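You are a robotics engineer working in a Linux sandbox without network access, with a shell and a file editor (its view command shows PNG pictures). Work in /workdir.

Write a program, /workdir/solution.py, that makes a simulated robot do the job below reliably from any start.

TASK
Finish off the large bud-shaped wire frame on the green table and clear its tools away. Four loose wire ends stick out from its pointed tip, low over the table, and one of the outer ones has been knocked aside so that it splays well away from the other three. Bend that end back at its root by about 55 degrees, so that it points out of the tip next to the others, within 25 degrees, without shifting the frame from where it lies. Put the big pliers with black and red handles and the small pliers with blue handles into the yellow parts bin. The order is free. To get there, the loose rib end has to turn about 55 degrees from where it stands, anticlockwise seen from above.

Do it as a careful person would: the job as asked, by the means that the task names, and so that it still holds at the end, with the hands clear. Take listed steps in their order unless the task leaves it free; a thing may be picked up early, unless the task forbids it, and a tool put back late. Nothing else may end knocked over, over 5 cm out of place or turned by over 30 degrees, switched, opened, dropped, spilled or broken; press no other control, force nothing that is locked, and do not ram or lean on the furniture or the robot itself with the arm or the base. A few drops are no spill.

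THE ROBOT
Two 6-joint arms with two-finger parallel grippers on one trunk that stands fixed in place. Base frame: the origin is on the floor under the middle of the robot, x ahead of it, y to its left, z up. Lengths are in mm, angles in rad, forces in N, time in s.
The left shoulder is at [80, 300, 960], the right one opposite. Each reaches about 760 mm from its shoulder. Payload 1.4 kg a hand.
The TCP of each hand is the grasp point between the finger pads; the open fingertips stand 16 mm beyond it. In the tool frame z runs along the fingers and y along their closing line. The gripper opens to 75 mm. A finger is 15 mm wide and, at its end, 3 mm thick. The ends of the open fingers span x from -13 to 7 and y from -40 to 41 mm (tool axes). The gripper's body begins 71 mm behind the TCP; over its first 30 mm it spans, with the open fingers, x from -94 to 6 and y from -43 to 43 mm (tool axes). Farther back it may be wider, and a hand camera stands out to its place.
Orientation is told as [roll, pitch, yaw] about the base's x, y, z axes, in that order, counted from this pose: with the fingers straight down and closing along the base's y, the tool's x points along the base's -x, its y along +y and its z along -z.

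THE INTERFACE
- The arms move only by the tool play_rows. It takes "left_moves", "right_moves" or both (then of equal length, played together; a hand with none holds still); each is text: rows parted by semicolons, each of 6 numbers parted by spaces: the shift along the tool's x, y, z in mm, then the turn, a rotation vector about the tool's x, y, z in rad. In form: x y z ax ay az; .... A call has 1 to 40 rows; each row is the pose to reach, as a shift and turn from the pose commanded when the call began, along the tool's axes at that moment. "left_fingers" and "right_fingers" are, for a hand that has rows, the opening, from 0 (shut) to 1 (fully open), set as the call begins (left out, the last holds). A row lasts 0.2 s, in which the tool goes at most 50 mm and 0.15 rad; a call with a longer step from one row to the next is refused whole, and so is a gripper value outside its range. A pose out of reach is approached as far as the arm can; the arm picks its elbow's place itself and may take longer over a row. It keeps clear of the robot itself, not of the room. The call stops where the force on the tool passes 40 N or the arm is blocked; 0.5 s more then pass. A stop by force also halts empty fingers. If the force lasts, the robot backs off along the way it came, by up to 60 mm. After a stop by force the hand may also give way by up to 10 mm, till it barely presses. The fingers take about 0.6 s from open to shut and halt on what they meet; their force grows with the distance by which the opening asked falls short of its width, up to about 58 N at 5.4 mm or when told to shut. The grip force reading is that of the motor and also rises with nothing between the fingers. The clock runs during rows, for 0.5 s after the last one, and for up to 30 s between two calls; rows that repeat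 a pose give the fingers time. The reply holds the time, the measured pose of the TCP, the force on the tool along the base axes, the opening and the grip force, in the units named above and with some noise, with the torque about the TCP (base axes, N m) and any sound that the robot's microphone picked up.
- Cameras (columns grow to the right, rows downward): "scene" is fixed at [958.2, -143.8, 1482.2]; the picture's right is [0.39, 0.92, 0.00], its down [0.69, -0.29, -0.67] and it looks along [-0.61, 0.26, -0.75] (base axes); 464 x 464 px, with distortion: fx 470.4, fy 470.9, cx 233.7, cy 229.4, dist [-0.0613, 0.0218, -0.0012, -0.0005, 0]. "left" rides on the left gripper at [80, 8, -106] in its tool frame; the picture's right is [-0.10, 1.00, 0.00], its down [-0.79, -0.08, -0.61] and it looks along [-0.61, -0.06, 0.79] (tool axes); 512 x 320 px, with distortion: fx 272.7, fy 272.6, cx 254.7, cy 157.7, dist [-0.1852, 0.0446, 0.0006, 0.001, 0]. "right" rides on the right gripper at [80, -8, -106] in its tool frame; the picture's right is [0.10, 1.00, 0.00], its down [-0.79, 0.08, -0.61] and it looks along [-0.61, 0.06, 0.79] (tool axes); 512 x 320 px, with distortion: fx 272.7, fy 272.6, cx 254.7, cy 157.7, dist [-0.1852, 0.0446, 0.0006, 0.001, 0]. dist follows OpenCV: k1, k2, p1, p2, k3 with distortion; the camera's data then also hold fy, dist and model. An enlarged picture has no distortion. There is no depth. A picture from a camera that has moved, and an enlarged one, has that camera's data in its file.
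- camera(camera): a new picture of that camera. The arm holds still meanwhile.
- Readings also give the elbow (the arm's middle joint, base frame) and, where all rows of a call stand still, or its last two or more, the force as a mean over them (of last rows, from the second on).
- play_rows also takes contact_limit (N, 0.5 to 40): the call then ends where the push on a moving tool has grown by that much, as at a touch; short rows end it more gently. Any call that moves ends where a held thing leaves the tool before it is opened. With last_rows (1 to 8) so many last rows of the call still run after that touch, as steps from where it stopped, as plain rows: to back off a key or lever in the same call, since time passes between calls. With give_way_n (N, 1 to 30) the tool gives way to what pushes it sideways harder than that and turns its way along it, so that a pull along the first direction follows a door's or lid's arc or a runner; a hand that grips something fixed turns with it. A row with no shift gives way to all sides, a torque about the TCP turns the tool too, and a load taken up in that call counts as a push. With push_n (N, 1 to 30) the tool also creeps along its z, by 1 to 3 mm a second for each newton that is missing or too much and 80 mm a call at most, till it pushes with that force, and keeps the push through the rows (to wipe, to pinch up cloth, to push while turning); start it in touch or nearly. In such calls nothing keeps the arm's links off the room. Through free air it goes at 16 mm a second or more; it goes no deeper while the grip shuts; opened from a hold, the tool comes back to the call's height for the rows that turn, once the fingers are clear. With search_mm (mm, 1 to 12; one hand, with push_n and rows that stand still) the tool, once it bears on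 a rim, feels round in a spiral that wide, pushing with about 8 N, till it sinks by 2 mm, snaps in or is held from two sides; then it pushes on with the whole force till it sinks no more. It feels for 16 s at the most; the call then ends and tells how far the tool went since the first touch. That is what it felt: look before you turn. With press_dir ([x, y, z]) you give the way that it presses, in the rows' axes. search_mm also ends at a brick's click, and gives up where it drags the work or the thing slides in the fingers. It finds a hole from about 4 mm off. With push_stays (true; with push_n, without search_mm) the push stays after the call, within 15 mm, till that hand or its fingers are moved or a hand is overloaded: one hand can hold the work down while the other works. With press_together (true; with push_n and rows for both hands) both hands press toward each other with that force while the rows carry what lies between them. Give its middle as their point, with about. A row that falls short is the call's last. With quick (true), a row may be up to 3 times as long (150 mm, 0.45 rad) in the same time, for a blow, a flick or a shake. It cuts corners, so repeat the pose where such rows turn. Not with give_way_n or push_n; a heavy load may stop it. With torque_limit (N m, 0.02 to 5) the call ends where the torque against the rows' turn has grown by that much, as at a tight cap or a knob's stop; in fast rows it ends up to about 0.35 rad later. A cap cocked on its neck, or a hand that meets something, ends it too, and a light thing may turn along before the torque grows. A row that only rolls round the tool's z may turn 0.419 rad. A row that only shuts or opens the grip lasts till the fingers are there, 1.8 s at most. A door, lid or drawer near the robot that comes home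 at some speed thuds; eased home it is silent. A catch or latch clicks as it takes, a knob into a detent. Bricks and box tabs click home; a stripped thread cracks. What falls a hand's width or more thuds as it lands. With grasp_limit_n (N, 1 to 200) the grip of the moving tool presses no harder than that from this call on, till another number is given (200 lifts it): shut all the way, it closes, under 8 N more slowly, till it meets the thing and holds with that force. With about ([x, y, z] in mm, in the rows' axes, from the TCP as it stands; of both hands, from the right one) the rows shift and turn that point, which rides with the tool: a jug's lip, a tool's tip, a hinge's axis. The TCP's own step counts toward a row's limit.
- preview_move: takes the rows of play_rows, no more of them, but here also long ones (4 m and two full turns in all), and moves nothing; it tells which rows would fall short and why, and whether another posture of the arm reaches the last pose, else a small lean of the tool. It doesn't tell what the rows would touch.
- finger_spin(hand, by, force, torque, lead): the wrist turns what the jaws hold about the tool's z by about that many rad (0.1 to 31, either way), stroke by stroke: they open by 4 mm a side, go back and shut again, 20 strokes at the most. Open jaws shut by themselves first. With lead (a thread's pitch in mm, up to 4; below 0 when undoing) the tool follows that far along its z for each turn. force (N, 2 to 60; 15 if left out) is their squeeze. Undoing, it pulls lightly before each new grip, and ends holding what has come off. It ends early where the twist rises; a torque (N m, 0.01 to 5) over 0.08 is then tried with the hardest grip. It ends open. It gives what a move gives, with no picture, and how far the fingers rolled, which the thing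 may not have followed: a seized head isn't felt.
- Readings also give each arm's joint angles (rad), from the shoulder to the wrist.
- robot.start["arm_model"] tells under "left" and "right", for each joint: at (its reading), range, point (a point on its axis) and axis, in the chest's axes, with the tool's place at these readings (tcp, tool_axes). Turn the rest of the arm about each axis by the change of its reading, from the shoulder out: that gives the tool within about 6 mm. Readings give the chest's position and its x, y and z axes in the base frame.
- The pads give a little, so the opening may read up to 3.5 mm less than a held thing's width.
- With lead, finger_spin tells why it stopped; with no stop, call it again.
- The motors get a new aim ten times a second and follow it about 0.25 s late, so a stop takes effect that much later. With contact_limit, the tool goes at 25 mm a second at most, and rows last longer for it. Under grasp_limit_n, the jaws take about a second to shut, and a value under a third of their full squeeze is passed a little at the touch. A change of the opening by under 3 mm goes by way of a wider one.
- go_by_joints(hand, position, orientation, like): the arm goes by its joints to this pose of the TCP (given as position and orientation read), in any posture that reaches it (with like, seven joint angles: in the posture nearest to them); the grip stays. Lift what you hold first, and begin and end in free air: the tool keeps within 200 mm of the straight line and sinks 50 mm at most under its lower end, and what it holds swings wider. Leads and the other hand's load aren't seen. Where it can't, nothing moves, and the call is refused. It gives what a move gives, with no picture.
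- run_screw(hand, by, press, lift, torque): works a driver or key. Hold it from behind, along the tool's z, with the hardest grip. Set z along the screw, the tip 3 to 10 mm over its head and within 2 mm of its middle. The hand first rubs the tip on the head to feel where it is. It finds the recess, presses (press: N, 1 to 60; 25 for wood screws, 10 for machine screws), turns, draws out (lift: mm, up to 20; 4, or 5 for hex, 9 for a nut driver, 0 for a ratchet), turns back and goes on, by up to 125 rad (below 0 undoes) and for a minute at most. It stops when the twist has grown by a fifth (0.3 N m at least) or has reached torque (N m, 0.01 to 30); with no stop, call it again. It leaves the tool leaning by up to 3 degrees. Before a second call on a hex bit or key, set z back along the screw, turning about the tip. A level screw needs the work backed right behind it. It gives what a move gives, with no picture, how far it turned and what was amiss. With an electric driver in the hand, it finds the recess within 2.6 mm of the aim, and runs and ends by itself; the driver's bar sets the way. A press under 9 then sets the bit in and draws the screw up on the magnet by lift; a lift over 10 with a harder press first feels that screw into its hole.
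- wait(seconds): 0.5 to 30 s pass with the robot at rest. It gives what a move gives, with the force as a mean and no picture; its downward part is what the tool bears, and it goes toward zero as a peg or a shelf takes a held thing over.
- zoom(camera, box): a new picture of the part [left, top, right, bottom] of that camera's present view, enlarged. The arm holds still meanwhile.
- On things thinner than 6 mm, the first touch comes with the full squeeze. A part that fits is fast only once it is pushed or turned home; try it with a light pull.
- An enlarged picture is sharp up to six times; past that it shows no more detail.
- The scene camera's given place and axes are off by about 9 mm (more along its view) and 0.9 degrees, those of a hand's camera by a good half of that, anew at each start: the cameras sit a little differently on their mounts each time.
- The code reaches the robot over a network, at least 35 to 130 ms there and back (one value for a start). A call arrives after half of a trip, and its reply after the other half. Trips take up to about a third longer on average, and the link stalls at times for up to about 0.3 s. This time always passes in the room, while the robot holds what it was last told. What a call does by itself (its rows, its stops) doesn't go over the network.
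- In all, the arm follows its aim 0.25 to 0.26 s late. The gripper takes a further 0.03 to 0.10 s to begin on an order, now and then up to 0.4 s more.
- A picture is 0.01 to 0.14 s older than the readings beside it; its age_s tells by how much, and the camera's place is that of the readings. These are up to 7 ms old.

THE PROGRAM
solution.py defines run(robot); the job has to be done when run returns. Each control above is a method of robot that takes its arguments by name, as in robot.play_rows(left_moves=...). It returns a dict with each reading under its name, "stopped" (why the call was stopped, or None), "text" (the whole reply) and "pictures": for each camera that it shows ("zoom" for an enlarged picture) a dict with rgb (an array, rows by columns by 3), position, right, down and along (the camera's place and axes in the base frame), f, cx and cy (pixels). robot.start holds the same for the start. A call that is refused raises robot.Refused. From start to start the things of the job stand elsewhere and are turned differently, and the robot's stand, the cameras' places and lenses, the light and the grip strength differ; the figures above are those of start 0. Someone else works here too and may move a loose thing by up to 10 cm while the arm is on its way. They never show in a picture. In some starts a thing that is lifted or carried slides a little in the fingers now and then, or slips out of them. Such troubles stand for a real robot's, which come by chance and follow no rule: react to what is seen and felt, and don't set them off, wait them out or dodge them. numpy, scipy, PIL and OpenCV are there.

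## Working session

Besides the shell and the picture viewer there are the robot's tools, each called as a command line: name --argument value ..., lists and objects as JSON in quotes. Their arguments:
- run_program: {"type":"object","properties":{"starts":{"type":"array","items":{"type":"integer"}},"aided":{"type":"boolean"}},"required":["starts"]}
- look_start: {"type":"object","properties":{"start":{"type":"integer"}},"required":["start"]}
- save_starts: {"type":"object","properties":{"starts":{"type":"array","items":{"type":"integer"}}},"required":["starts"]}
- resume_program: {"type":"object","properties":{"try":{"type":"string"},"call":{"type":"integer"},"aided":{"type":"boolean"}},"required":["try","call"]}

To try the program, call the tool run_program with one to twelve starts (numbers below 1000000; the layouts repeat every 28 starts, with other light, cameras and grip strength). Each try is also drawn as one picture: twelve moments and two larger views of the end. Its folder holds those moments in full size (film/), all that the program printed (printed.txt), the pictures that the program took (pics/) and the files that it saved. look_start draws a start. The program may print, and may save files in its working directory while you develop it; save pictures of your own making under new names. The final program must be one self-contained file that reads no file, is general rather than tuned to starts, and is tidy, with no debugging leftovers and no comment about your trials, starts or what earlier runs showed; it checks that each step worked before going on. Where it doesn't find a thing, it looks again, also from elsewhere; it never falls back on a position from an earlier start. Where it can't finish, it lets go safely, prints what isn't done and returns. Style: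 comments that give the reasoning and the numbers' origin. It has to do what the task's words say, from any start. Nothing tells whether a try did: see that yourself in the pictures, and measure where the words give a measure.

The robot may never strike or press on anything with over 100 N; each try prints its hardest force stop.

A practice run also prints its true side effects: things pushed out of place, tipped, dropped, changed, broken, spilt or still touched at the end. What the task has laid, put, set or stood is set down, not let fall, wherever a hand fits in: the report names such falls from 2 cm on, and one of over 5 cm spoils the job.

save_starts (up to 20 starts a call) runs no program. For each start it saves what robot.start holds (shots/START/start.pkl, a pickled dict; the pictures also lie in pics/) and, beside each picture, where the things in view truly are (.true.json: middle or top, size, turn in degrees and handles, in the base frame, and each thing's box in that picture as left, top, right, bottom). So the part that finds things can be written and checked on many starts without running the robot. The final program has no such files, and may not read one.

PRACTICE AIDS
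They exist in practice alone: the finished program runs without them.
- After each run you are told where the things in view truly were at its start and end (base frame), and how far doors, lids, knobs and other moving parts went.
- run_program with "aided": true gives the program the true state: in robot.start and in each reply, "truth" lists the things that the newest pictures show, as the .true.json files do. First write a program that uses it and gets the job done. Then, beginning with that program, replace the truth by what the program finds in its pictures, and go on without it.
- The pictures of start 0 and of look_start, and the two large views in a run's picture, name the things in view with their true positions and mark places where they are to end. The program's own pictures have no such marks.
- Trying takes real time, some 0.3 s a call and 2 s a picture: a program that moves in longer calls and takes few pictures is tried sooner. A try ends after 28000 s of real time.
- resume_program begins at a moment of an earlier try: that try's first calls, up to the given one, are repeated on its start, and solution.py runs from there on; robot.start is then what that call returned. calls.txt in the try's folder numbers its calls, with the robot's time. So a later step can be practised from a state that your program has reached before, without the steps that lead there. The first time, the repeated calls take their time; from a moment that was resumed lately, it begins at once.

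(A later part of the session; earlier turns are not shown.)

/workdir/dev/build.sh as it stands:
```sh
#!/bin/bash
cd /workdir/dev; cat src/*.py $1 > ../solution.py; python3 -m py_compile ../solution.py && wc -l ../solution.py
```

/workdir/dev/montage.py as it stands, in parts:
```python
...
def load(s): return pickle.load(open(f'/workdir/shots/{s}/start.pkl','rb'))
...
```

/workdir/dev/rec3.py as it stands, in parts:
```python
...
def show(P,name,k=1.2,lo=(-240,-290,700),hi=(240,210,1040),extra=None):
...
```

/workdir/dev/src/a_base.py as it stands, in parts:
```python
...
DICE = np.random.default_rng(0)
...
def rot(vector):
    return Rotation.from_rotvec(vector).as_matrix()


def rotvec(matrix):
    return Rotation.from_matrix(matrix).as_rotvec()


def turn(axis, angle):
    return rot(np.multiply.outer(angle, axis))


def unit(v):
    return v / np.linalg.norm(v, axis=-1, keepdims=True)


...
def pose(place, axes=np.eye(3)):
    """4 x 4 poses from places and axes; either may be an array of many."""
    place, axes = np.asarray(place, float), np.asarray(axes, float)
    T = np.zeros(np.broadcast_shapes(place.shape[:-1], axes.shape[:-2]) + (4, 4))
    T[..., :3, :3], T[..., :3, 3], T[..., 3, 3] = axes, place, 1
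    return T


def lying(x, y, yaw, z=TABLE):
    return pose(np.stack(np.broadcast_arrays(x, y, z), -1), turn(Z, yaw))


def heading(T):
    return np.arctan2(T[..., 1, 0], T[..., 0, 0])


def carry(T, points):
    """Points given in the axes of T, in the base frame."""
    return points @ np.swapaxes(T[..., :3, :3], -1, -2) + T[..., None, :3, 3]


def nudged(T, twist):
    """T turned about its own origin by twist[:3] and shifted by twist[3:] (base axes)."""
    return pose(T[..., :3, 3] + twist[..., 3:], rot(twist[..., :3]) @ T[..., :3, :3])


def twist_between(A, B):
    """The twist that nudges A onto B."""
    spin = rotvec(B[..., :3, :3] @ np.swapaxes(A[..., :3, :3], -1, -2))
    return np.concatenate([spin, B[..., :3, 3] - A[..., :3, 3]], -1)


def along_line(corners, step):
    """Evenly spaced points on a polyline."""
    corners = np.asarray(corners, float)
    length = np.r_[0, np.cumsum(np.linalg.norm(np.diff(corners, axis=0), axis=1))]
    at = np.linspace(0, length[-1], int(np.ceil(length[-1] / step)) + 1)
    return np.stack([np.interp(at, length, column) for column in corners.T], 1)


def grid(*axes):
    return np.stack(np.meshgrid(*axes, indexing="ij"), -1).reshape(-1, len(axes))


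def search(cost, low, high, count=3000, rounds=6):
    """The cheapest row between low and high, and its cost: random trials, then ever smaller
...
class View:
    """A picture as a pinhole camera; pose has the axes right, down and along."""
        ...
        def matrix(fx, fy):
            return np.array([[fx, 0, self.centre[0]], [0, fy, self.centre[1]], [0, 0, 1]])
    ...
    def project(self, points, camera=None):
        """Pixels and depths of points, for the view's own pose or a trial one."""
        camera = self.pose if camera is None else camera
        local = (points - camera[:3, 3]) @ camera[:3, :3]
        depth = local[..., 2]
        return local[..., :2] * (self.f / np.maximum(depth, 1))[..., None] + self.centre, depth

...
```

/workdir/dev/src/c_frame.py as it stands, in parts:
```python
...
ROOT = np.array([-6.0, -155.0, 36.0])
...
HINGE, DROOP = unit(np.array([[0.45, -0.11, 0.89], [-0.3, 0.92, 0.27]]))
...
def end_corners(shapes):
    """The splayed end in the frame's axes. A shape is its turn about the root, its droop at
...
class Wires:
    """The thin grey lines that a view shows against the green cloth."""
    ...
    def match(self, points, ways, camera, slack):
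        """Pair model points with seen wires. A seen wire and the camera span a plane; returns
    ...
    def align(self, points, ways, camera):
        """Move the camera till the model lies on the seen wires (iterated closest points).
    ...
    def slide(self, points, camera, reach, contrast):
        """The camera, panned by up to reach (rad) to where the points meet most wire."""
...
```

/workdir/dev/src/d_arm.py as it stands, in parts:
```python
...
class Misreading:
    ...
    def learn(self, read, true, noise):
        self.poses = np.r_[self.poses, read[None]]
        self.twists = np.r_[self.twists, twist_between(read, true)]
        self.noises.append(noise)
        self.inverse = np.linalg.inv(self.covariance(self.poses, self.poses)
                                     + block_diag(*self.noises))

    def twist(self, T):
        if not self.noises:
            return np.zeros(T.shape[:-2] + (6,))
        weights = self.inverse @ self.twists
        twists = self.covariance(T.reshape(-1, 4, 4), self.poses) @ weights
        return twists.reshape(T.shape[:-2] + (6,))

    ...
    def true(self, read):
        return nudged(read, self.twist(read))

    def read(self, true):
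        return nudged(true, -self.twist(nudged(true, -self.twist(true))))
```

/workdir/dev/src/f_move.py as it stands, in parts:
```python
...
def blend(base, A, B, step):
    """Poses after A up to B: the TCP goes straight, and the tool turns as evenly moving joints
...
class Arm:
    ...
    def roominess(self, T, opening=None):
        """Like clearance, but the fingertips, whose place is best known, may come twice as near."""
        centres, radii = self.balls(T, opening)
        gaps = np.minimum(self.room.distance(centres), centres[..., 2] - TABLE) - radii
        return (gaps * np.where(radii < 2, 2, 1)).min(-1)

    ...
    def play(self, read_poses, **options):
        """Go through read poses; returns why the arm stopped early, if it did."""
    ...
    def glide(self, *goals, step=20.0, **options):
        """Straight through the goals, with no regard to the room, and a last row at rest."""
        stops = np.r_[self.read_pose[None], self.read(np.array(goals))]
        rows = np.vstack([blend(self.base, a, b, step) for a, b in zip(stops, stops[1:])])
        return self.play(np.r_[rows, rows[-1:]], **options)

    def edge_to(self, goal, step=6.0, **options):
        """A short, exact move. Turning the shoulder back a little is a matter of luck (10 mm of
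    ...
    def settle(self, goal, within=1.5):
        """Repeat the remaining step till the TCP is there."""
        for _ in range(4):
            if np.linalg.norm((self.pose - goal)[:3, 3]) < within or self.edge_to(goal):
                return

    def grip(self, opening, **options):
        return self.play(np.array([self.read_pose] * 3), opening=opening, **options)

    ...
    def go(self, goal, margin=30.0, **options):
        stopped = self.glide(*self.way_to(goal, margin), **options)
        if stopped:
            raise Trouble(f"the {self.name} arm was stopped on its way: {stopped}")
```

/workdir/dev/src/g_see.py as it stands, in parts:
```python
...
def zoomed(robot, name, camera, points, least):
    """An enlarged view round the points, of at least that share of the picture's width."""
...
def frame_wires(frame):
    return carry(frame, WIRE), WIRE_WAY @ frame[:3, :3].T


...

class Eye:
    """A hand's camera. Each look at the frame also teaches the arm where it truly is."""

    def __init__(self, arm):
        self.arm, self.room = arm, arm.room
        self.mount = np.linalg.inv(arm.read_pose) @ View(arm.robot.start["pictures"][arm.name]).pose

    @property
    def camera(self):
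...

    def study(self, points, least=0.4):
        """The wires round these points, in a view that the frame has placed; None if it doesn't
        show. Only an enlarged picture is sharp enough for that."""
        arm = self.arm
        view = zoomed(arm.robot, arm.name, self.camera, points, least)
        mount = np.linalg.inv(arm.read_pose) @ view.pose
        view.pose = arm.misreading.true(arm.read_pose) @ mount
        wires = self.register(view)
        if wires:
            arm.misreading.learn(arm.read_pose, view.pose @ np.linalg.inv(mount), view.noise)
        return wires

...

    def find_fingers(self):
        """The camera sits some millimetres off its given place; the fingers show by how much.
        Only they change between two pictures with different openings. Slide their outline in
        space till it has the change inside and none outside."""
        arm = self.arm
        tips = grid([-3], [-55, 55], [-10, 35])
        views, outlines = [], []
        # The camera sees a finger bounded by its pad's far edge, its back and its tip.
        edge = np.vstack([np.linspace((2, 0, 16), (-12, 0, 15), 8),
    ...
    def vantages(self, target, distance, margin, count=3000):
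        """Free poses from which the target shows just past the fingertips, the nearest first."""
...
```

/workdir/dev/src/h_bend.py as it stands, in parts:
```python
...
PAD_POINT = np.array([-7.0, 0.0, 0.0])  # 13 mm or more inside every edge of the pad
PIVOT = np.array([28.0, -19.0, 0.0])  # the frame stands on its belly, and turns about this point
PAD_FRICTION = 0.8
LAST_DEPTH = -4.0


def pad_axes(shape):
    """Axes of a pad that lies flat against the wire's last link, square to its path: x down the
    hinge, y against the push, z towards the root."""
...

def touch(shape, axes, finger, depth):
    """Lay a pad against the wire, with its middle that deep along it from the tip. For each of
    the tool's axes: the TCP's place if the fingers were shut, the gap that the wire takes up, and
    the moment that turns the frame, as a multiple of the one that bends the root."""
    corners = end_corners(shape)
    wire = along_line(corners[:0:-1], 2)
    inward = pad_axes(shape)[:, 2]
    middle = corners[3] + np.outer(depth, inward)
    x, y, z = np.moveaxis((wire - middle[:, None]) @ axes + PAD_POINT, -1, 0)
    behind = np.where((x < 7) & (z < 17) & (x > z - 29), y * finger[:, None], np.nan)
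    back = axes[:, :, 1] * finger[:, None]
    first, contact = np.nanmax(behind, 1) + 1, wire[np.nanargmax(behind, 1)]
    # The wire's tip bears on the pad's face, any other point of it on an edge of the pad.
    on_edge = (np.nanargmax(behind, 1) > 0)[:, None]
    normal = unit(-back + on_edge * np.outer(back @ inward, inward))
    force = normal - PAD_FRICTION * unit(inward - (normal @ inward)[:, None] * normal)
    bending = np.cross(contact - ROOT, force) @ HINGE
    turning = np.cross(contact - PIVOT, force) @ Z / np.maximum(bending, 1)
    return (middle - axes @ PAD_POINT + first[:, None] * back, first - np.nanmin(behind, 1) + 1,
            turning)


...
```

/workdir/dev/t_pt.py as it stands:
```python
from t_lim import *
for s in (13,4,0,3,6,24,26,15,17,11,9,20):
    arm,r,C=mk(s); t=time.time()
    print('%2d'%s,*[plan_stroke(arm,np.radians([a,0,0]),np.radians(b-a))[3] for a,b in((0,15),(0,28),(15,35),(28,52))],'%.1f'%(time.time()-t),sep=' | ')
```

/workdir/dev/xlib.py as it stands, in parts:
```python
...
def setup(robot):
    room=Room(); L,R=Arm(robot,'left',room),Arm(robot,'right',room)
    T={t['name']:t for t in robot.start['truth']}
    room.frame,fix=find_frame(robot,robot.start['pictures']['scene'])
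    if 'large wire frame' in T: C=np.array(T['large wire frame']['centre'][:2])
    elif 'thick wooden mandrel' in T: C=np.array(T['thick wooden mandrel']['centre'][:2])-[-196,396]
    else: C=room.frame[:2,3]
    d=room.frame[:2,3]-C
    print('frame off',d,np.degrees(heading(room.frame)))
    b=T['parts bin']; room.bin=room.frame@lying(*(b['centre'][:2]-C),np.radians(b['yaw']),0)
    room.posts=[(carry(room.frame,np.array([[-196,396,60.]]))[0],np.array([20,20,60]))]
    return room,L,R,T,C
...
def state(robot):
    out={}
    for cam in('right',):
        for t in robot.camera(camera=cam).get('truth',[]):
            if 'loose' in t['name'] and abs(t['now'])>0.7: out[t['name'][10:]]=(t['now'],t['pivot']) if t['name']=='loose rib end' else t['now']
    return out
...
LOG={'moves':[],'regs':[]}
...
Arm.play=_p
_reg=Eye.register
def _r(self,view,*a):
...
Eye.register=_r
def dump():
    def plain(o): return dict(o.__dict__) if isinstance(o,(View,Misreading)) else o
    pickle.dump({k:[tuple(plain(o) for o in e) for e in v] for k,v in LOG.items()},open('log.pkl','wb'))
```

```bash
cd /workdir/dev; python3 - <<'E'
s=open('src/a_base.py').read()
s=s.replace('''    return Rotation.from_rotvec(vector).as_matrix()''','''    matrices = Rotation.from_rotvec(np.reshape(vector, (-1, 3))).as_matrix()
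    return matrices.reshape(*np.shape(vector), 3)''')
s=s.replace('''    return Rotation.from_matrix(matrix).as_rotvec()''','''    return Rotation.from_matrix(matrix.reshape(-1, 3, 3)).as_rotvec().reshape(matrix.shape[:-1])''')
open('src/a_base.py','w').write(s)
E
python3 t_pt.py
```

```text
13 |  1.8 r21 t-0.5 g40 d10 [36,56,7,1]     |  1.4 r20 t0.0 g37 d12 [36,49,9,1]     |  0.0 r24 t1.2 g30 d14 [23,37,-15,1]   |  0.0 r25 t1.5 g37 d14 [28,33,31,1]    | 15.1
 4 |  2.7 r20 t1.1 g36 d 5 [30,46,-36,1]   |  1.8 r18 t0.1 g32 d13 [35,47,4,1]     |  0.0 r25 t1.1 g32 d14 [24,35,-8,1]    |  0.0 r26 t1.5 g25 d14 [29,30,22,1]    | 11.8
 0 |  2.7 r19 t1.0 g45 d 5 [30,43,-31,1]   |  3.2 r17 t1.1 g44 d 6 [24,37,-25,1]   |  0.7 r24 t1.3 g38 d11 [15,31,-11,1]   |  0.1 r22 t1.5 g26 d14 [30,24,11,1]    | 10.8
 3 |  3.4 r18 t1.2 g45 d 4 [22,37,-32,1]   |  4.3 r16 t1.3 g32 d 6 [19,33,-27,1]   |  0.0 r22 t1.4 g33 d14 [13,28,-11,1]   |  1.8 r19 t1.7 g30 d14 [25,21,9,1]     | 11.0
 6 |  9.7 r11 t1.5 g37 d 7 [7,21,-31,1]    | 15.5 r 7 t1.5 g32 d10 [7,20,-23,1]    |  6.4 r14 t1.8 g33 d10 [0,20,-8,1]     |  8.1 r16 t2.6 g26 d14 [-1,20,14,1]    | 11.9
24 | 15.8 r10 t2.3 g35 d 2 [-32,-3,-34,1]  | 15.4 r 7 t1.4 g40 d 8 [7,20,-21,1]    |  4.5 r15 t1.7 g46 d14 [4,20,-5,1]     |  8.2 r16 t2.6 g29 d12 [-2,21,14,1]    | 9.7
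26 |  5.2 r14 t1.4 g34 d 8 [15,29,-33,1]   |  9.7 r11 t1.4 g35 d 8 [12,25,-24,1]   |  1.8 r17 t1.6 g44 d14 [9,24,-7,1]     |  5.4 r18 t2.4 g19 d14 [6,22,10,1]     | 9.7
15 |  9.8 r10 t1.3 g45 d13 [13,25,-31,1]   | 20.6 r17 t-4.6 g22 d 6 [64,26,15,-1]   |  4.3 r15 t1.6 g29 d11 [2,22,-10,1]    |  6.4 r18 t2.5 g33 d13 [1,22,13,1]     | 9.8
17 |  3.9 r17 t1.3 g44 d 6 [19,34,-33,1]   | 14.4 r13 t-2.6 g32 d 7 [55,29,28,1]    |  0.4 r20 t1.4 g36 d14 [11,26,-10,1]   |  3.2 r19 t2.0 g28 d14 [18,21,9,1]     | 10.1
11 |  6.2 r15 t1.4 g35 d 2 [13,29,-35,1]   | 10.9 r19 t-2.1 g26 d10 [55,27,15,-1]   |  0.4 r19 t1.5 g30 d14 [9,26,-11,1]    |  3.9 r19 t2.2 g34 d14 [12,21,11,1]    | 10.0
 9 | 12.7 r17 t-2.7 g36 d 4 [54,38,27,1]    | 12.9 r 9 t0.6 g48 d 4 [27,42,-6,1]    |  3.3 r18 t1.3 g47 d 4 [17,36,7,1]     |  9.8 r11 t1.9 g35 d12 [21,27,25,1]    | 11.3
20 |  5.1 r16 t-0.7 g29 d 7 [38,53,12,1]    |  7.5 r13 t0.1 g27 d 5 [35,47,15,1]    |  6.1 r15 t0.1 g27 d 6 [38,37,28,1]    | 13.6 r16 t3.4 g50 d13 [-42,28,-23,-1] | 11.9
```

```bash
cd /workdir/dev; python3 - <<'E'
s=open('src/g_see.py').read()
a=s.index('    def study('); b=s.index('    def find_fingers')
s=s[:a]+'''    def study(self, points, least=0.4, frame_moved=False):
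        """The wires round these points, in a view that the frame has placed; None if it doesn't
        show. Only an enlarged picture is sharp enough for that. If the frame may have moved,
        the view tells where to; otherwise it tells where the arm is."""
        arm, frame = self.arm, self.room.frame
        view = zoomed(arm.robot, arm.name, self.camera, points, least)
        mount = np.linalg.inv(arm.read_pose) @ view.pose
        view.pose = arm.misreading.true(arm.read_pose) @ mount
        doubt = arm.misreading.doubt(arm.read_pose) + frame_moved * np.repeat([0.02, 5], 3)
        found = register(view, frame, doubt)
        if not found:
            return None
        wires, camera, information = found
        if frame_moved:
            moved = view.pose @ np.linalg.inv(camera) @ frame
            self.room.frame = lying(0, 0, heading(moved))
            self.room.frame[:2, 3] = (carry(moved, ROOT) - carry(self.room.frame, ROOT))[0, :2]
        else:
            # The camera's twist, told about the TCP, with 0.1 degrees and 0.5 mm for the model.
            shift = np.eye(6)
            shift[3:, :3] = np.cross(arm.pose[:3, 3] - camera[:3, 3], np.eye(3))
            noise = (shift @ np.linalg.inv(information + 1e-4 * np.eye(6)) @ shift.T
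                     + np.diag(np.repeat([0.002, 0.5], 3) ** 2))
            arm.misreading.learn(arm.read_pose, camera @ np.linalg.inv(mount), noise)
        return wires, np.linalg.inv(frame) @ camera

'''+s[b:]
s=s.replace('''class Eye:''','''def register(view, frame, doubt):
    """Lay the frame's model on a view whose pose is in doubt by that twist. Returns the seen
    wires, the camera's true pose and the information on it, or None."""
    points, ways = frame_wires(frame)
    pixels, depth = view.project(points)
    half = np.array(view.rgb.shape[1::-1]) / 2
    near = (depth > 50) & (np.abs(pixels - half) < half + 0.1 * view.f).all(1)
    if near.sum() < 200:
        return None
    points, ways, depth = points[near], ways[near], depth[near]
    distance = np.percentile(depth, 30)
    wires = Wires(view, distance)
    tilt = np.linalg.norm(doubt[:3])
    reach = min(1.5 * tilt + 1.5 * np.linalg.norm(doubt[3:]) / distance, 0.2)
    contrast = wires.contrast(2.5)
    sight = unit(points.mean(0) - view.pose[:3, 3])
    results = [wires.align(points, ways, view.pose)]
    for roll in np.radians([0] if tilt < 0.02 else np.arange(-6, 7, 2)):
        rolled = nudged(view.pose, np.r_[roll * sight, 0, 0, 0])
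        for part in points[depth < 1.2 * distance], points[::2]:
            results.append(wires.align(points, ways, wires.slide(part, rolled, reach, contrast)))
    share, camera, information = wires.align(points, ways, max(results, key=lambda r: r[0])[1])
    print("reg %.2f" % share, np.round(twist_between(view.pose, camera) * ([57] * 3 + [1] * 3), 1))
    return (wires, camera, information) if share > 0.25 else None


class Eye:''')
open('src/g_see.py','w').write(s)

s=open('src/h_bend.py').read()
s=s[:s.index('def touch')]+'''def touch(shape, axes, depth):
    """Lay the +y finger's pad against the wire, its middle that deep along it from the tip. For
    each of the tool's axes: the TCP's place if the fingers were shut, the gap that the wire takes
    up, and the moment that turns the frame, as a multiple of the one that bends the root."""
    corners = end_corners(shape)
    wire = along_line(corners[:0:-1], 2)
    inward, back = pad_axes(shape)[:, 2], axes[:, :, 1]
    middle = corners[3] + np.outer(depth, inward)
    x, y, z = np.moveaxis((wire - middle[:, None]) @ axes + PAD_POINT, -1, 0)
    y = np.where((x < 7) & (z < 17) & (x > z - 29), y, np.nan)
    first, behind = np.nanargmax(y, 1), np.nanmax(y, 1)[:, None] + 1
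    # The wire's tip bears on the pad's face, any other point of it on an edge of the pad.
    normal = unit(np.outer((first > 0) * (back @ inward), inward) - back)
    force = normal - PAD_FRICTION * unit(inward - (normal @ inward)[:, None] * normal)
    bending = np.cross(wire[first] - ROOT, force) @ HINGE
    turning = np.cross(wire[first] - PIVOT, force) @ Z / np.maximum(bending, 1)
    return middle - axes @ PAD_POINT + behind * back, behind[:, 0] - np.nanmin(y, 1) + 1, turning


def stroke_poses(frame, shape, sweep, choices, steps):
    """A choice is the pad's dip towards the table, the fingers' swivel in its plane, the wire's
    slant to it half way, the gap, the depth at first, and the ways in and out. Gives the poses
    (one in free air at either end), and what speaks against each choice."""
    dip, swivel, slant, gap, depth, *ways = choices.T
    pad = pad_axes(shape + X * sweep / 2) @ turn(Z, dip)
    axes = pad @ turn(X, slant) @ turn(Y, swivel)
    back = axes[:, :, 1]
    places, taken, turning = map(np.array, zip(*(
        touch(shape + X * share * sweep, axes, depth + share * (LAST_DEPTH - depth))
        for share in np.linspace(0, 1, steps))))
    places = places - gap[:, None] / 2 * back
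    first, last = places[[0, -1]] + 5 * back
    way_in, way_out = (-(pad @ turn(Y, -way))[:, :, 0] * 32 for way in ways)
    places = np.array([first + way_in, first, *places[1:], last, last + way_out])
    against = (5 * np.maximum(turning[1:].max(0) - 1.5, 0)
               + (np.maximum(np.abs(dip) - 0.5, 0) / 0.15) ** 2
               + np.maximum(taken.max(0) + 12 - gap, 0) ** 2 + (14 - depth) / 4)
    stroke_poses.t = turning[1:].max(0)
    return frame @ pose(places, axes), against


def plan_stroke(arm, shape, sweep):
    def cost(choices):
        poses, against = stroke_poses(arm.room.frame, shape, sweep, choices, 3)
        able = np.flatnonzero((arm.reach(poses[2]) > 0.04) & (against < 60))
        able = able[arm.reach(poses[:, able]).min(0) > 0.04] if len(able) else able
        room = np.full(len(choices), -99.0)
        if len(able):
            room[able] = arm.roominess(poses[:, able], choices[able, 3]).min(0)
        return against + (np.maximum(22 - room, 0) / 4) ** 2
    return search(cost, [-0.5, 0, -0.8, 14, 2, 0, 0], [1, 1.3, 0.7, 50, 14, 1.4, 1.4], 5000, 8)


def fit_shape(sights):
    """The shape of the splayed end that best meets the wires in these views, and for each view
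    the share of it that does."""
    def shares(shapes):
        corners = end_corners(shapes)
        links = np.diff(corners, axis=1)[:, 1:, None]
        points = corners[:, 1:3, None] + links * np.linspace(0.08, 0.96, 9)[:, None]
        ways = np.broadcast_to(unit(links), points.shape).reshape(-1, 3)
        return np.array([wires.match(points.reshape(-1, 3), ways, camera, 1.2)[1]
                         .reshape(len(shapes), -1).mean(1) for wires, camera in sights])

    def cost(shapes):
        return 0.3 * np.abs(shapes[:, 1:]).sum(1) - np.sqrt(shares(shapes) + 0.02).mean(0)
    shape, _ = search(cost, [-0.3, -0.4, -0.4], [1.2, 0.4, 0.4], 12000)
    return shape, shares(shape[None])[:, 0]


class Bender:
    """Bends the splayed end back with the right hand."""

    def __init__(self, eye):
        self.eye, self.arm, self.room = eye, eye.arm, eye.room
        self.stands, self.sights = [], []

    def study(self, **options):
        middle = carry(self.room.frame, ROOT + [-25, -25, 15])
        sight = self.eye.study(middle + 55 * grid([-1, 1], [-1, 1], [0]), **options)
        if sight:
            self.sights.append(sight)
        return sight

    def measure(self):
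        shape, shares = fit_shape(self.sights)
        print("shape", np.degrees(shape), shares * 10)
        self.room.end = shape

    def get_ready(self):
        """From afar first, as the hand may be off by some centimetres; then from two stands that
        see the wire from different sides."""
        arm, eye = self.arm, self.eye
        self.room.end = np.zeros(3)
        target = carry(self.room.frame, ROOT + [-25, -25, 15])[0]
        arm.go(eye.vantages(target, (380, 450), 50)[0], 50)
        self.study()
        eye.find_fingers()
        self.sights = []
        for _ in range(6):
            stands = eye.vantages(target, (240, 320), 35)
            lines = unit(target - (stands @ eye.mount)[:, :3, 3])
            good = lines[:, 2] < -0.55
            for stand in self.stands:
                good &= lines @ unit(target - (stand @ eye.mount)[:3, 3]) < np.cos(0.5)
            if good.any():
                arm.go(stands[good][0], 35)
                if self.study():
                    self.stands.append(stands[good][0])
            if len(self.stands) == 2:
                break
        self.measure()

    def review(self):
        """From the same stands again, where the arm's misreading is known."""
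        self.sights = []
        for stand in self.stands[::-1]:
            self.arm.go(stand, 30)
            self.study(frame_moved=True)
        self.stands.reverse()
        self.measure()

    def stroke(self):
        arm, room = self.arm, self.room
        shape, room.end = room.end, None
        left = GOAL_TURN - shape[0]
        sweeps = [left / k for k in (1, 2, 3) if k == 1 or left / k > np.radians(12)]
        plans = [(*plan_stroke(arm, shape, sweep + LAG), sweep + LAG) for sweep in sweeps]
        choice, price, sweep = min(plans, key=lambda plan: plan[1] + STROKE_PRICE * left / plan[2])
        poses = stroke_poses(room.frame, shape, sweep, choice[None], 3)[0][:, 0]
        print("plan %.0f deg price %.1f room %.0f t %.1f" % (np.degrees(sweep), price, arm.roominess(poses, choice[3]).min(), stroke_poses.t[0]), np.degrees(choice[:3]).round(), choice[3:])
        room.end = shape
        arm.grip(choice[3])
        backs = nudged(poses[0], np.c_[np.zeros((200, 3)), 45 * unit(DICE.normal(size=(200, 3)))])
        backs = backs[arm.reach(backs) > 0.03]
        arm.go(backs[arm.roominess(backs).argmax()], 25)
        self.study()
        arm.go(poses[0], 15, step=8)
        self.study()
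        self.measure()
        poses = stroke_poses(room.frame, room.end, sweep, choice[None], 2 + int(sweep * 70 / SPEED))[0][:, 0]
        arm.settle(poses[0], 2)
        arm.edge_to(nudged(poses[0], twist_between(poses[0], poses[1]) / 2), step=4)
        arm.edge_to(poses[1], step=4)
        arm.settle(poses[1], 3)
        print(" in", twist_between(poses[1], arm.pose)[3:], state(arm.robot))
        rows = arm.read(poses)
        arm.play(np.r_[rows[2:-1], blend(arm.base, *rows[-2:], 8)])
        room.end = room.end + X * sweep

    def bend(self):
        self.get_ready()
        for _ in range(5):
            if self.room.end[0] > GOAL_TURN - np.radians(12):
                return
            self.stroke()
            self.review()
            print("frame", self.room.frame[:2, 3], np.degrees(heading(self.room.frame)).round(1), state(self.arm.robot))
'''
s=s.replace("LAST_DEPTH = -4.0\n","LAST_DEPTH = -4.0\nGOAL_TURN, LAG = np.radians([53, 4])\nSTROKE_PRICE = 4\nSPEED = 4\n")
open('src/h_bend.py','w').write(s)
s=open('xlib.py').read()
s=s[:s.index('_reg=Eye.register')]+'''_reg=register
def register(view,frame,doubt):
    import copy
    LOG['regs'].append((copy.copy(view),frame.copy(),doubt)); return _reg(view,frame,doubt)
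'''+s[s.index('def dump'):]
s=s.replace("print('frame off',d,np.degrees(heading(room.frame)))","print('frame',room.frame[:2,3],'off',d,np.degrees(heading(room.frame)).round(1))")
open('xlib.py','w').write(s)
E
cat > x6.py <<'E'

def run(robot):
    try:
        room,L,arm,T,C=setup(robot); eye=Eye(arm)
        arm.glide(pose([330,-300,960],arm.pose[:3,:3]))
        Bender(eye).bend()
    except Trouble as t: print('TROUBLE',t)
    finally: dump()
E
./build.sh "xlib.py x6.py"
```

```text
1104 ../solution.py
```

run_program --starts '[4,6]' --aided true

```text
start 4: the program ran to its end; ended at 373 s after 135 calls; force stops 0; side effects: none; picture: runs/016_start4/film.png
truly, at the start (base frame, mm): combination pliers middle [318.0, 185.0, 728.0], turned -86.0 degrees; scrap tray top [370.0, -88.0, 724.0], turned -180.0 degrees; small blue pliers middle [319.0, 415.0, 727.0], turned 83.0 degrees; pliers handle middle [343.0, 201.0, 728.0], turned to 1.0 degrees (shut 0.0, open 32.0); pliers handle middle [293.0, 408.0, 726.0], turned to 6.0 degrees (shut 0.0, open 32.0); parts bin middle [370.0, -88.0, 782.0], turned -180.0 degrees; thick wooden mandrel middle [460.0, 532.0, 780.0], turned -180.0 degrees; large wire frame middle [656.0, 136.0, 870.0], turned -180.0 degrees; upright wire end tip middle [611.0, 565.0, 879.0], turned to -0.0 degrees (shut 0.0, open 178.0); upright wire end middle middle [610.0, 567.0, 851.0], turned to -0.0 degrees (shut 0.0, open 178.0); loose rib end tip middle [597.0, -37.0, 782.0], turned to -0.0 degrees (shut 0.0, open 178.0); small started wire frame middle [590.0, 652.0, 770.0], turned 180.0 degrees; red lamp cord middle [98.0, -549.0, 1093.0]; long hooked wire end middle middle [817.0, 169.0, 955.0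], turned to 0.0 degrees (shut 0.0, open 178.0); long hooked wire end tip middle [817.0, 167.0, 963.0], turned to 0.0 degrees (shut 0.0, open 178.0)
truly, at the end (base frame, mm): loose rib end middle [649.0, -28.0, 758.0], turned to 19.4 degrees (shut 0.0, open 178.0); combination pliers middle [318.0, 185.0, 728.0], turned -86.0 degrees; small blue pliers middle [319.0, 415.0, 727.0], turned 83.0 degrees; parts bin middle [368.0, -88.0, 782.0], turned 179.0 degrees; loose rib end tip middle [620.0, -72.0, 769.0], turned to -0.9 degrees (shut 0.0, open 178.0); pliers handle middle [343.0, 201.0, 728.0], turned to 1.0 degrees (shut 0.0, open 32.0); loose rib end middle middle [636.0, -47.0, 763.0], turned to -0.4 degrees (shut 0.0, open 178.0); pliers handle middle [293.0, 408.0, 726.0], turned to 6.0 degrees (shut 0.0, open 32.0); loose rib end tip middle [664.0, -111.0, 752.0], turned to -0.0 degrees (shut 0.0, open 178.0); loose rib end middle middle [665.0, -73.0, 756.0], turned to -0.0 degrees (shut 0.0, open 178.0); loose rib end middle [667.0, -43.0, 759.0], turned to -0.0 degrees (shut 0.0, open 178.0); loose rib end middle middle [690.0, -74.0, 771.0], turned to -0.0 degrees (shut 0.0, open 178.0); loose rib end tip middle [699.0, -117.0, 777.0], turned to -0.0 degrees (shut 0.0, open 178.0); loose rib end middle [681.0, -41.0, 766.0], turned to -0.0 degrees (shut 0.0, open 178.0); loose rib end middle [698.0, -35.0, 761.0], turned to -0.0 degrees (shut 0.0, open 178.0); loose rib end middle middle [709.0, -60.0, 761.0], turned to 0.0 degrees (shut 0.0, open 178.0)
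truly, parts that move: pliers handle turns from 0 (shut) to 32 (open) degrees: 1 at the start, 1 to 1 on the way, 1 at the end; pliers handle turns from 0 (shut) to 32 (open) degrees: 6 at the start, 6 to 6 on the way, 6 at the end; upright wire end tip turns from 0 (shut) to 178 (open) degrees: -0 at the start, -0 to -0 on the way, -0 at the end; upright wire end middle turns from 0 (shut) to 178 (open) degrees: -0 at the start, -0 to -0 on the way, -0 at the end; loose rib end tip turns from 0 (shut) to 178 (open) degrees: -0 at the start, -0.9 to -0 on the way, -0.9 at the end; long hooked wire end middle turns from 0 (shut) to 178 (open) degrees: 0 at the start, 0 to 0 on the way, 0 at the end; long hooked wire end tip turns from 0 (shut) to 178 (open) degrees: 0 at the start, 0 to 0 on the way, 0 at the end; straight wire end middle turns from 0 (shut) to 178 (open) degrees: -0 at the start, -0 to -0 on the way, -0 at the end
[659.1 131. ] off [ 3.1 -5. ] 0.2
reg 0.49 [-2.2  0.1  1.5 11.8 -8.4 -9.9]
fingers [ 4.9  3.4 -7.2] [0.6 0.7 0.8 0.9]
reg 0.50 [-0.6  0.3 -0.1  6.1  2.7  0.8]
reg 0.58 [-0.6 -0.2  0.  -0.1 12.2  1.7]
shape [-1.   0.9  5.8] [8.9 7.5]
plan 31 deg price 0.9 room 20 t 0.5 [35. 43.  9.] [41.7 13.8  0.5  0.7]
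reg 0.44 [-0.   0.1  0.5 -1.7  2.1  1.3]
reg 0.39 [-0.1 -0.1 -0.5 -1.6 -3.8  2.4]
shape [-0.8 -0.5  1.3] [7.9 7.2 6.9 8.4]
 in [-2.  -0.6  0.1] {'end': (55.0, [650.0, -19.0, 756.0])}
reg 0.56 [-0.4 -0.  -0.7 -0.3  3.7 -0.2]
reg 0.48 [-0.2  0.3  0.7  2.5 -1.3 -0.4]
shape [10.  -0.6  0.4] [8.7 8.5]
frame [656.8 129.3] 0.2 {}
plan 47 deg price 2.3 room 17 t 1.5 [32. 33.  7.] [20.5 13.8  0.   0.8]
reg 0.39 [ 0.  -0.3 -0.1 -1.7  1.9 -0.4]
reg 0.38 [-0.2 -0.1 -0.2 -1.6 -1.8  0.3]
shape [10.1 -0.9  0.2] [8.4 8.3 6.  8.9]
 in [ 1.2 -0.4  1.4] {'end': (44.4, [650.0, -20.0, 756.0])}
reg 0.47 [-0.2  0.2 -1.9 -6.7 12.3 -1.1]
reg 0.55 [-0.4 -0.1 -0.  -1.5  2.8  0.3]
shape [-10.4  -1.2  -0.3] [7.8 5.9]
frame [656.  125.6] 2.2 {'end': (19.4, [654.0, -22.0, 756.0]), 'end tip': -0.9}
plan 36 deg price 11.2 room 12 t -0.4 [40. 51.  6.] [28.2  2.6  0.2  0.4]
reg 0.44 [ 0.  -0.1  0.3 -2.4 -1.5  0.1]
reg 0.35 [ 0.1  0.2  0.2  0.1 -2.8 -0.7]
shape [ 5.3 10.7  0. ] [7.2 7.7 8.  8.9]
 in [-77.  -17.1  -0.8] {'end': (19.4, [654.0, -22.0, 756.0]), 'end tip': -0.9}
reg 0.54 [-0.4 -0.  -0.5 -1.2 -0.3 -0.2]
reg 0.47 [-0.1  0.2  0.5  1.3 -1.2 -0.8]
shape [-3.1  3.9 -3.6] [6.8 6.9]
frame [656.1 127.9] 2.1 {'end': (19.4, [654.0, -22.0, 756.0]), 'end tip': -0.9}
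plan 60 deg price 8.6 room 11 t 0.3 [38. 29. 18.] [38.1 14.   0.7  1.2]
reg 0.44 [-0.7 -0.  -0.3 -1.2  4.2  0. ]
reg 0.42 [ 0.   0.3  0.   0.7 -0.9 -0.2]
shape [ 3.5  9.6 -0. ] [7.4 6.4 8.9 8.5]
 in [-51.4 -12.8  -0.6] {'end': (19.4, [654.0, -22.0, 756.0]), 'end tip': -0.9}
reg 0.46 [-0.2  0.2  0.2  2.4  1.  -1.5]
reg 0.55 [-0.5 -0.2 -0.4 -3.7  3.8 -0.1]
shape [-10.2   0.6   0.1] [8.  6.3]
frame [656.1 125.5] 2.3 {'end': (19.4, [654.0, -22.0, 756.0]), 'end tip': -0.9}
plan 36 deg price 13.1 room 10 t -0.3 [39. 48.  6.] [34.5  3.3  0.6  0.9]
reg 0.48 [-0.1 -0.1  0.2  1.2 -0.6 -0.4]
reg 0.39 [ 0.1  0.1  0.1  0.5 -2.6  0.5]
shape [-2.1  6.7  0.2] [7.5 6.5 8.9 8.3]
 in [-27.7  -6.8  -0.5] {'end': (19.4, [654.0, -22.0, 756.0]), 'end tip': -0.9}
reg 0.55 [-0.5 -0.1 -0.4 -1.7 -1.2  0.6]
reg 0.49 [-0.2  0.1  0.1  0.1  1.1 -0.6]
shape [-8.5  1.3 -0. ] [5.9 8. ]
frame [654.9 129. ] 2.7 {'end': (19.4, [654.0, -22.0, 756.0]), 'end tip': -0.9}

start 6: the program ran to its end; ended at 89 s after 43 calls; force stops 0; side effects: none; picture: runs/016_start6/film.png
truly, at the start (base frame, mm): combination pliers middle [385.0, 107.0, 728.0], turned -99.0 degrees; scrap tray top [458.0, -140.0, 724.0], turned -180.0 degrees; small blue pliers middle [389.0, 392.0, 727.0], turned 52.0 degrees; pliers handle middle [363.0, 400.0, 726.0], turned to 6.0 degrees (shut 0.0, open 32.0); parts bin middle [458.0, -140.0, 782.0], turned -180.0 degrees; pliers handle middle [412.0, 117.0, 728.0], turned to 1.0 degrees (shut 0.0, open 32.0); thick wooden mandrel middle [548.0, 480.0, 780.0], turned -180.0 degrees; upright wire end middle [594.0, 580.0, 827.0], turned to -0.0 degrees (shut 0.0, open 178.0); upright wire end tip middle [699.0, 513.0, 879.0], turned to -0.0 degrees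 (shut 0.0, open 178.0); red lamp cord middle [148.0, -549.0, 1093.0]; large wire frame middle [744.0, 84.0, 870.0], turned -180.0 degrees; small started wire frame middle [678.0, 600.0, 770.0], turned 180.0 degrees
truly, at the end (base frame, mm): loose rib end middle [737.0, -78.0, 759.0], turned to 35.8 degrees (shut 0.0, open 178.0); combination pliers middle [385.0, 107.0, 728.0], turned -99.0 degrees; small blue pliers middle [389.0, 392.0, 727.0], turned 52.0 degrees; loose rib end tip middle [699.0, -112.0, 776.0], turned to -0.4 degrees (shut 0.0, open 178.0); loose rib end middle middle [720.0, -93.0, 767.0], turned to -0.2 degrees (shut 0.0, open 178.0); loose rib end middle middle [754.0, -125.0, 756.0], turned to -0.0 degrees (shut 0.0, open 178.0); loose rib end tip middle [754.0, -163.0, 752.0], turned to -0.0 degrees (shut 0.0, open 178.0); loose rib end middle [756.0, -96.0, 759.0], turned to -0.0 degrees (shut 0.0, open 178.0); loose rib end middle middle [779.0, -127.0, 771.0], turned to -0.0 degrees (shut 0.0, open 178.0); loose rib end tip middle [789.0, -169.0, 777.0], turned to -0.0 degrees (shut 0.0, open 178.0); loose rib end middle [771.0, -93.0, 766.0], turned to -0.0 degrees (shut 0.0, open 178.0); loose rib end middle middle [799.0, -112.0, 761.0], turned to 0.0 degrees (shut 0.0, open 178.0); loose rib end middle [788.0, -87.0, 761.0], turned to -0.0 degrees (shut 0.0, open 178.0); loose rib end tip middle [813.0, -143.0, 760.0], turned to -0.0 degrees (shut 0.0, open 178.0); pliers handle middle [363.0, 400.0, 726.0], turned to 6.0 degrees (shut 0.0, open 32.0); parts bin middle [458.0, -140.0, 782.0], turned -180.0 degrees
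truly, parts that move: pliers handle turns from 0 (shut) to 32 (open) degrees: 6 at the start, 6 to 6 on the way, 6 at the end; pliers handle turns from 0 (shut) to 32 (open) degrees: 1 at the start, 1 to 1 on the way, 1 at the end; upright wire end turns from 0 (shut) to 178 (open) degrees: -0 at the start, -0 to -0 on the way, -0 at the end; upright wire end tip turns from 0 (shut) to 178 (open) degrees: -0 at the start, -0 to -0 on the way, -0 at the end; straight wire end tip turns from 0 (shut) to 178 (open) degrees: -0 at the start, -0 to -0 on the way, -0 at the end; straight wire end middle turns from 0 (shut) to 178 (open) degrees: -0 at the start, -0 to -0 on the way, -0 at the end; raised wire end middle turns from 0 (shut) to 178 (open) degrees: 0 at the start, 0 to 0 on the way, 0 at the end; raised wire end tip turns from 0 (shut) to 178 (open) degrees: -0 at the start, -0 to -0 on the way, -0 at the end
scene share 0.36
frame [762.1  93.4] off [18.1  9.4] 0.4
reg 0.46 [-3.2 -1.9 -0.8 18.4 11.4 -3. ]
fingers [0.7 6.8 1.2] [0.4 0.4 0.1 0.3]
reg 0.49 [-0.8  0.3 -0.1  2.8 10.3 -3.8]
reg 0.57 [-0.1  0.1 -0.2  3.6 -0.8  6.5]
shape [-0.7 -0.4  0.3] [9.3 6.7]
plan 22 deg price 16.1 room 7 t 1.5 [  4.  18. -26.] [31.3  7.5  0.5  0.3]
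reg 0.41 [ 0.4 -0.4 -0.2  1.1 -3.  -1.4]
reg 0.37 [ 0.1  0.6 -0.1  0.1 -6.   0. ]
shape [-0.4 -0.  -0.1] [9.1 6.7 0.  1.3]
 in [1.6 0.  1. ] {'end': (55.0, [738.0, -71.0, 756.0])}
reg 0.56 [-0.   0.4 -0.6 -3.9  3.5  1.2]
reg 0.46 [-0.4  0.1 -0.6  1.9  4.9 -1.6]
shape [ 9.9 -0.4  0.2] [7.2 8.6]
frame [759.1  90.6] 1.6 {}
plan 18 deg price 8.3 room 11 t 1.5 [ -0.  17. -13.] [34.6  8.8  0.3  0.5]
reg 0.42 [ 0.3  0.3  0.3 -0.4 -3.8  0.5]
reg 0.40 [ 0.1  0.3  0.1 -1.3 -3.1  0.2]
shape [10.4  0.1  0. ] [6.5 8.4 4.4 3.4]
 in [ 0.9 -0.6  1.7] {'end': (44.8, [741.0, -72.0, 756.0])}
TROUBLE the right arm finds no free way
```

```bash
cd /workdir/dev; cat > t_sh.py <<'E'
from load import *
def sights(run,idx):
    L=pickle.load(open(f'/workdir/runs/{run}/log.pkl','rb'))['regs']; out=[]
    for i in idx:
        v=View.__new__(View); v.__dict__=L[i][0]; r=register(v,L[i][1],L[i][2])
        if r: out.append((r[0],np.linalg.inv(L[i][1])@r[1]))
    return out
def draw(S,shapes):
    ims=[]
    for w,cam in S:
        for im in(w.view.rgb[...,::-1].copy(),np.dstack([(np.clip(w.strength*2,0,1)*255).astype(np.uint8)]*3)):
            im=cv2.resize(im,None,fx=1.5,fy=1.5,interpolation=cv2.INTER_CUBIC)
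            for sh,c in zip(shapes,((0,0,255),(255,0,255))):
                for p in w.view.project(along_line(end_corners(sh),5),cam)[0]: cv2.circle(im,tuple(((p+.5)*1.5).astype(int).tolist()),1,c,-1)
            ims.append(im)
    cv2.imwrite('/workdir/viz/a.png',np.vstack([np.hstack(ims[i:i+2]) for i in range(0,len(ims),2)]))
if __name__=='__main__':
    S=sights('016_start4',[9,10]); sh,sa=fit_shape(S); print(np.degrees(sh),sa)
    draw(S,[np.radians([35.6,-0.4,0.9]),sh])
E
rm -f ../viz/a.png; python3 t_sh.py
```

```text
reg 0.47 [-0.2  0.2 -1.9 -6.7 12.3 -1.1]
reg 0.55 [-0.4 -0.1 -0.  -1.5  2.8  0.3]
[-4.8   4.42 -0.37] [0.74 0.69]
```

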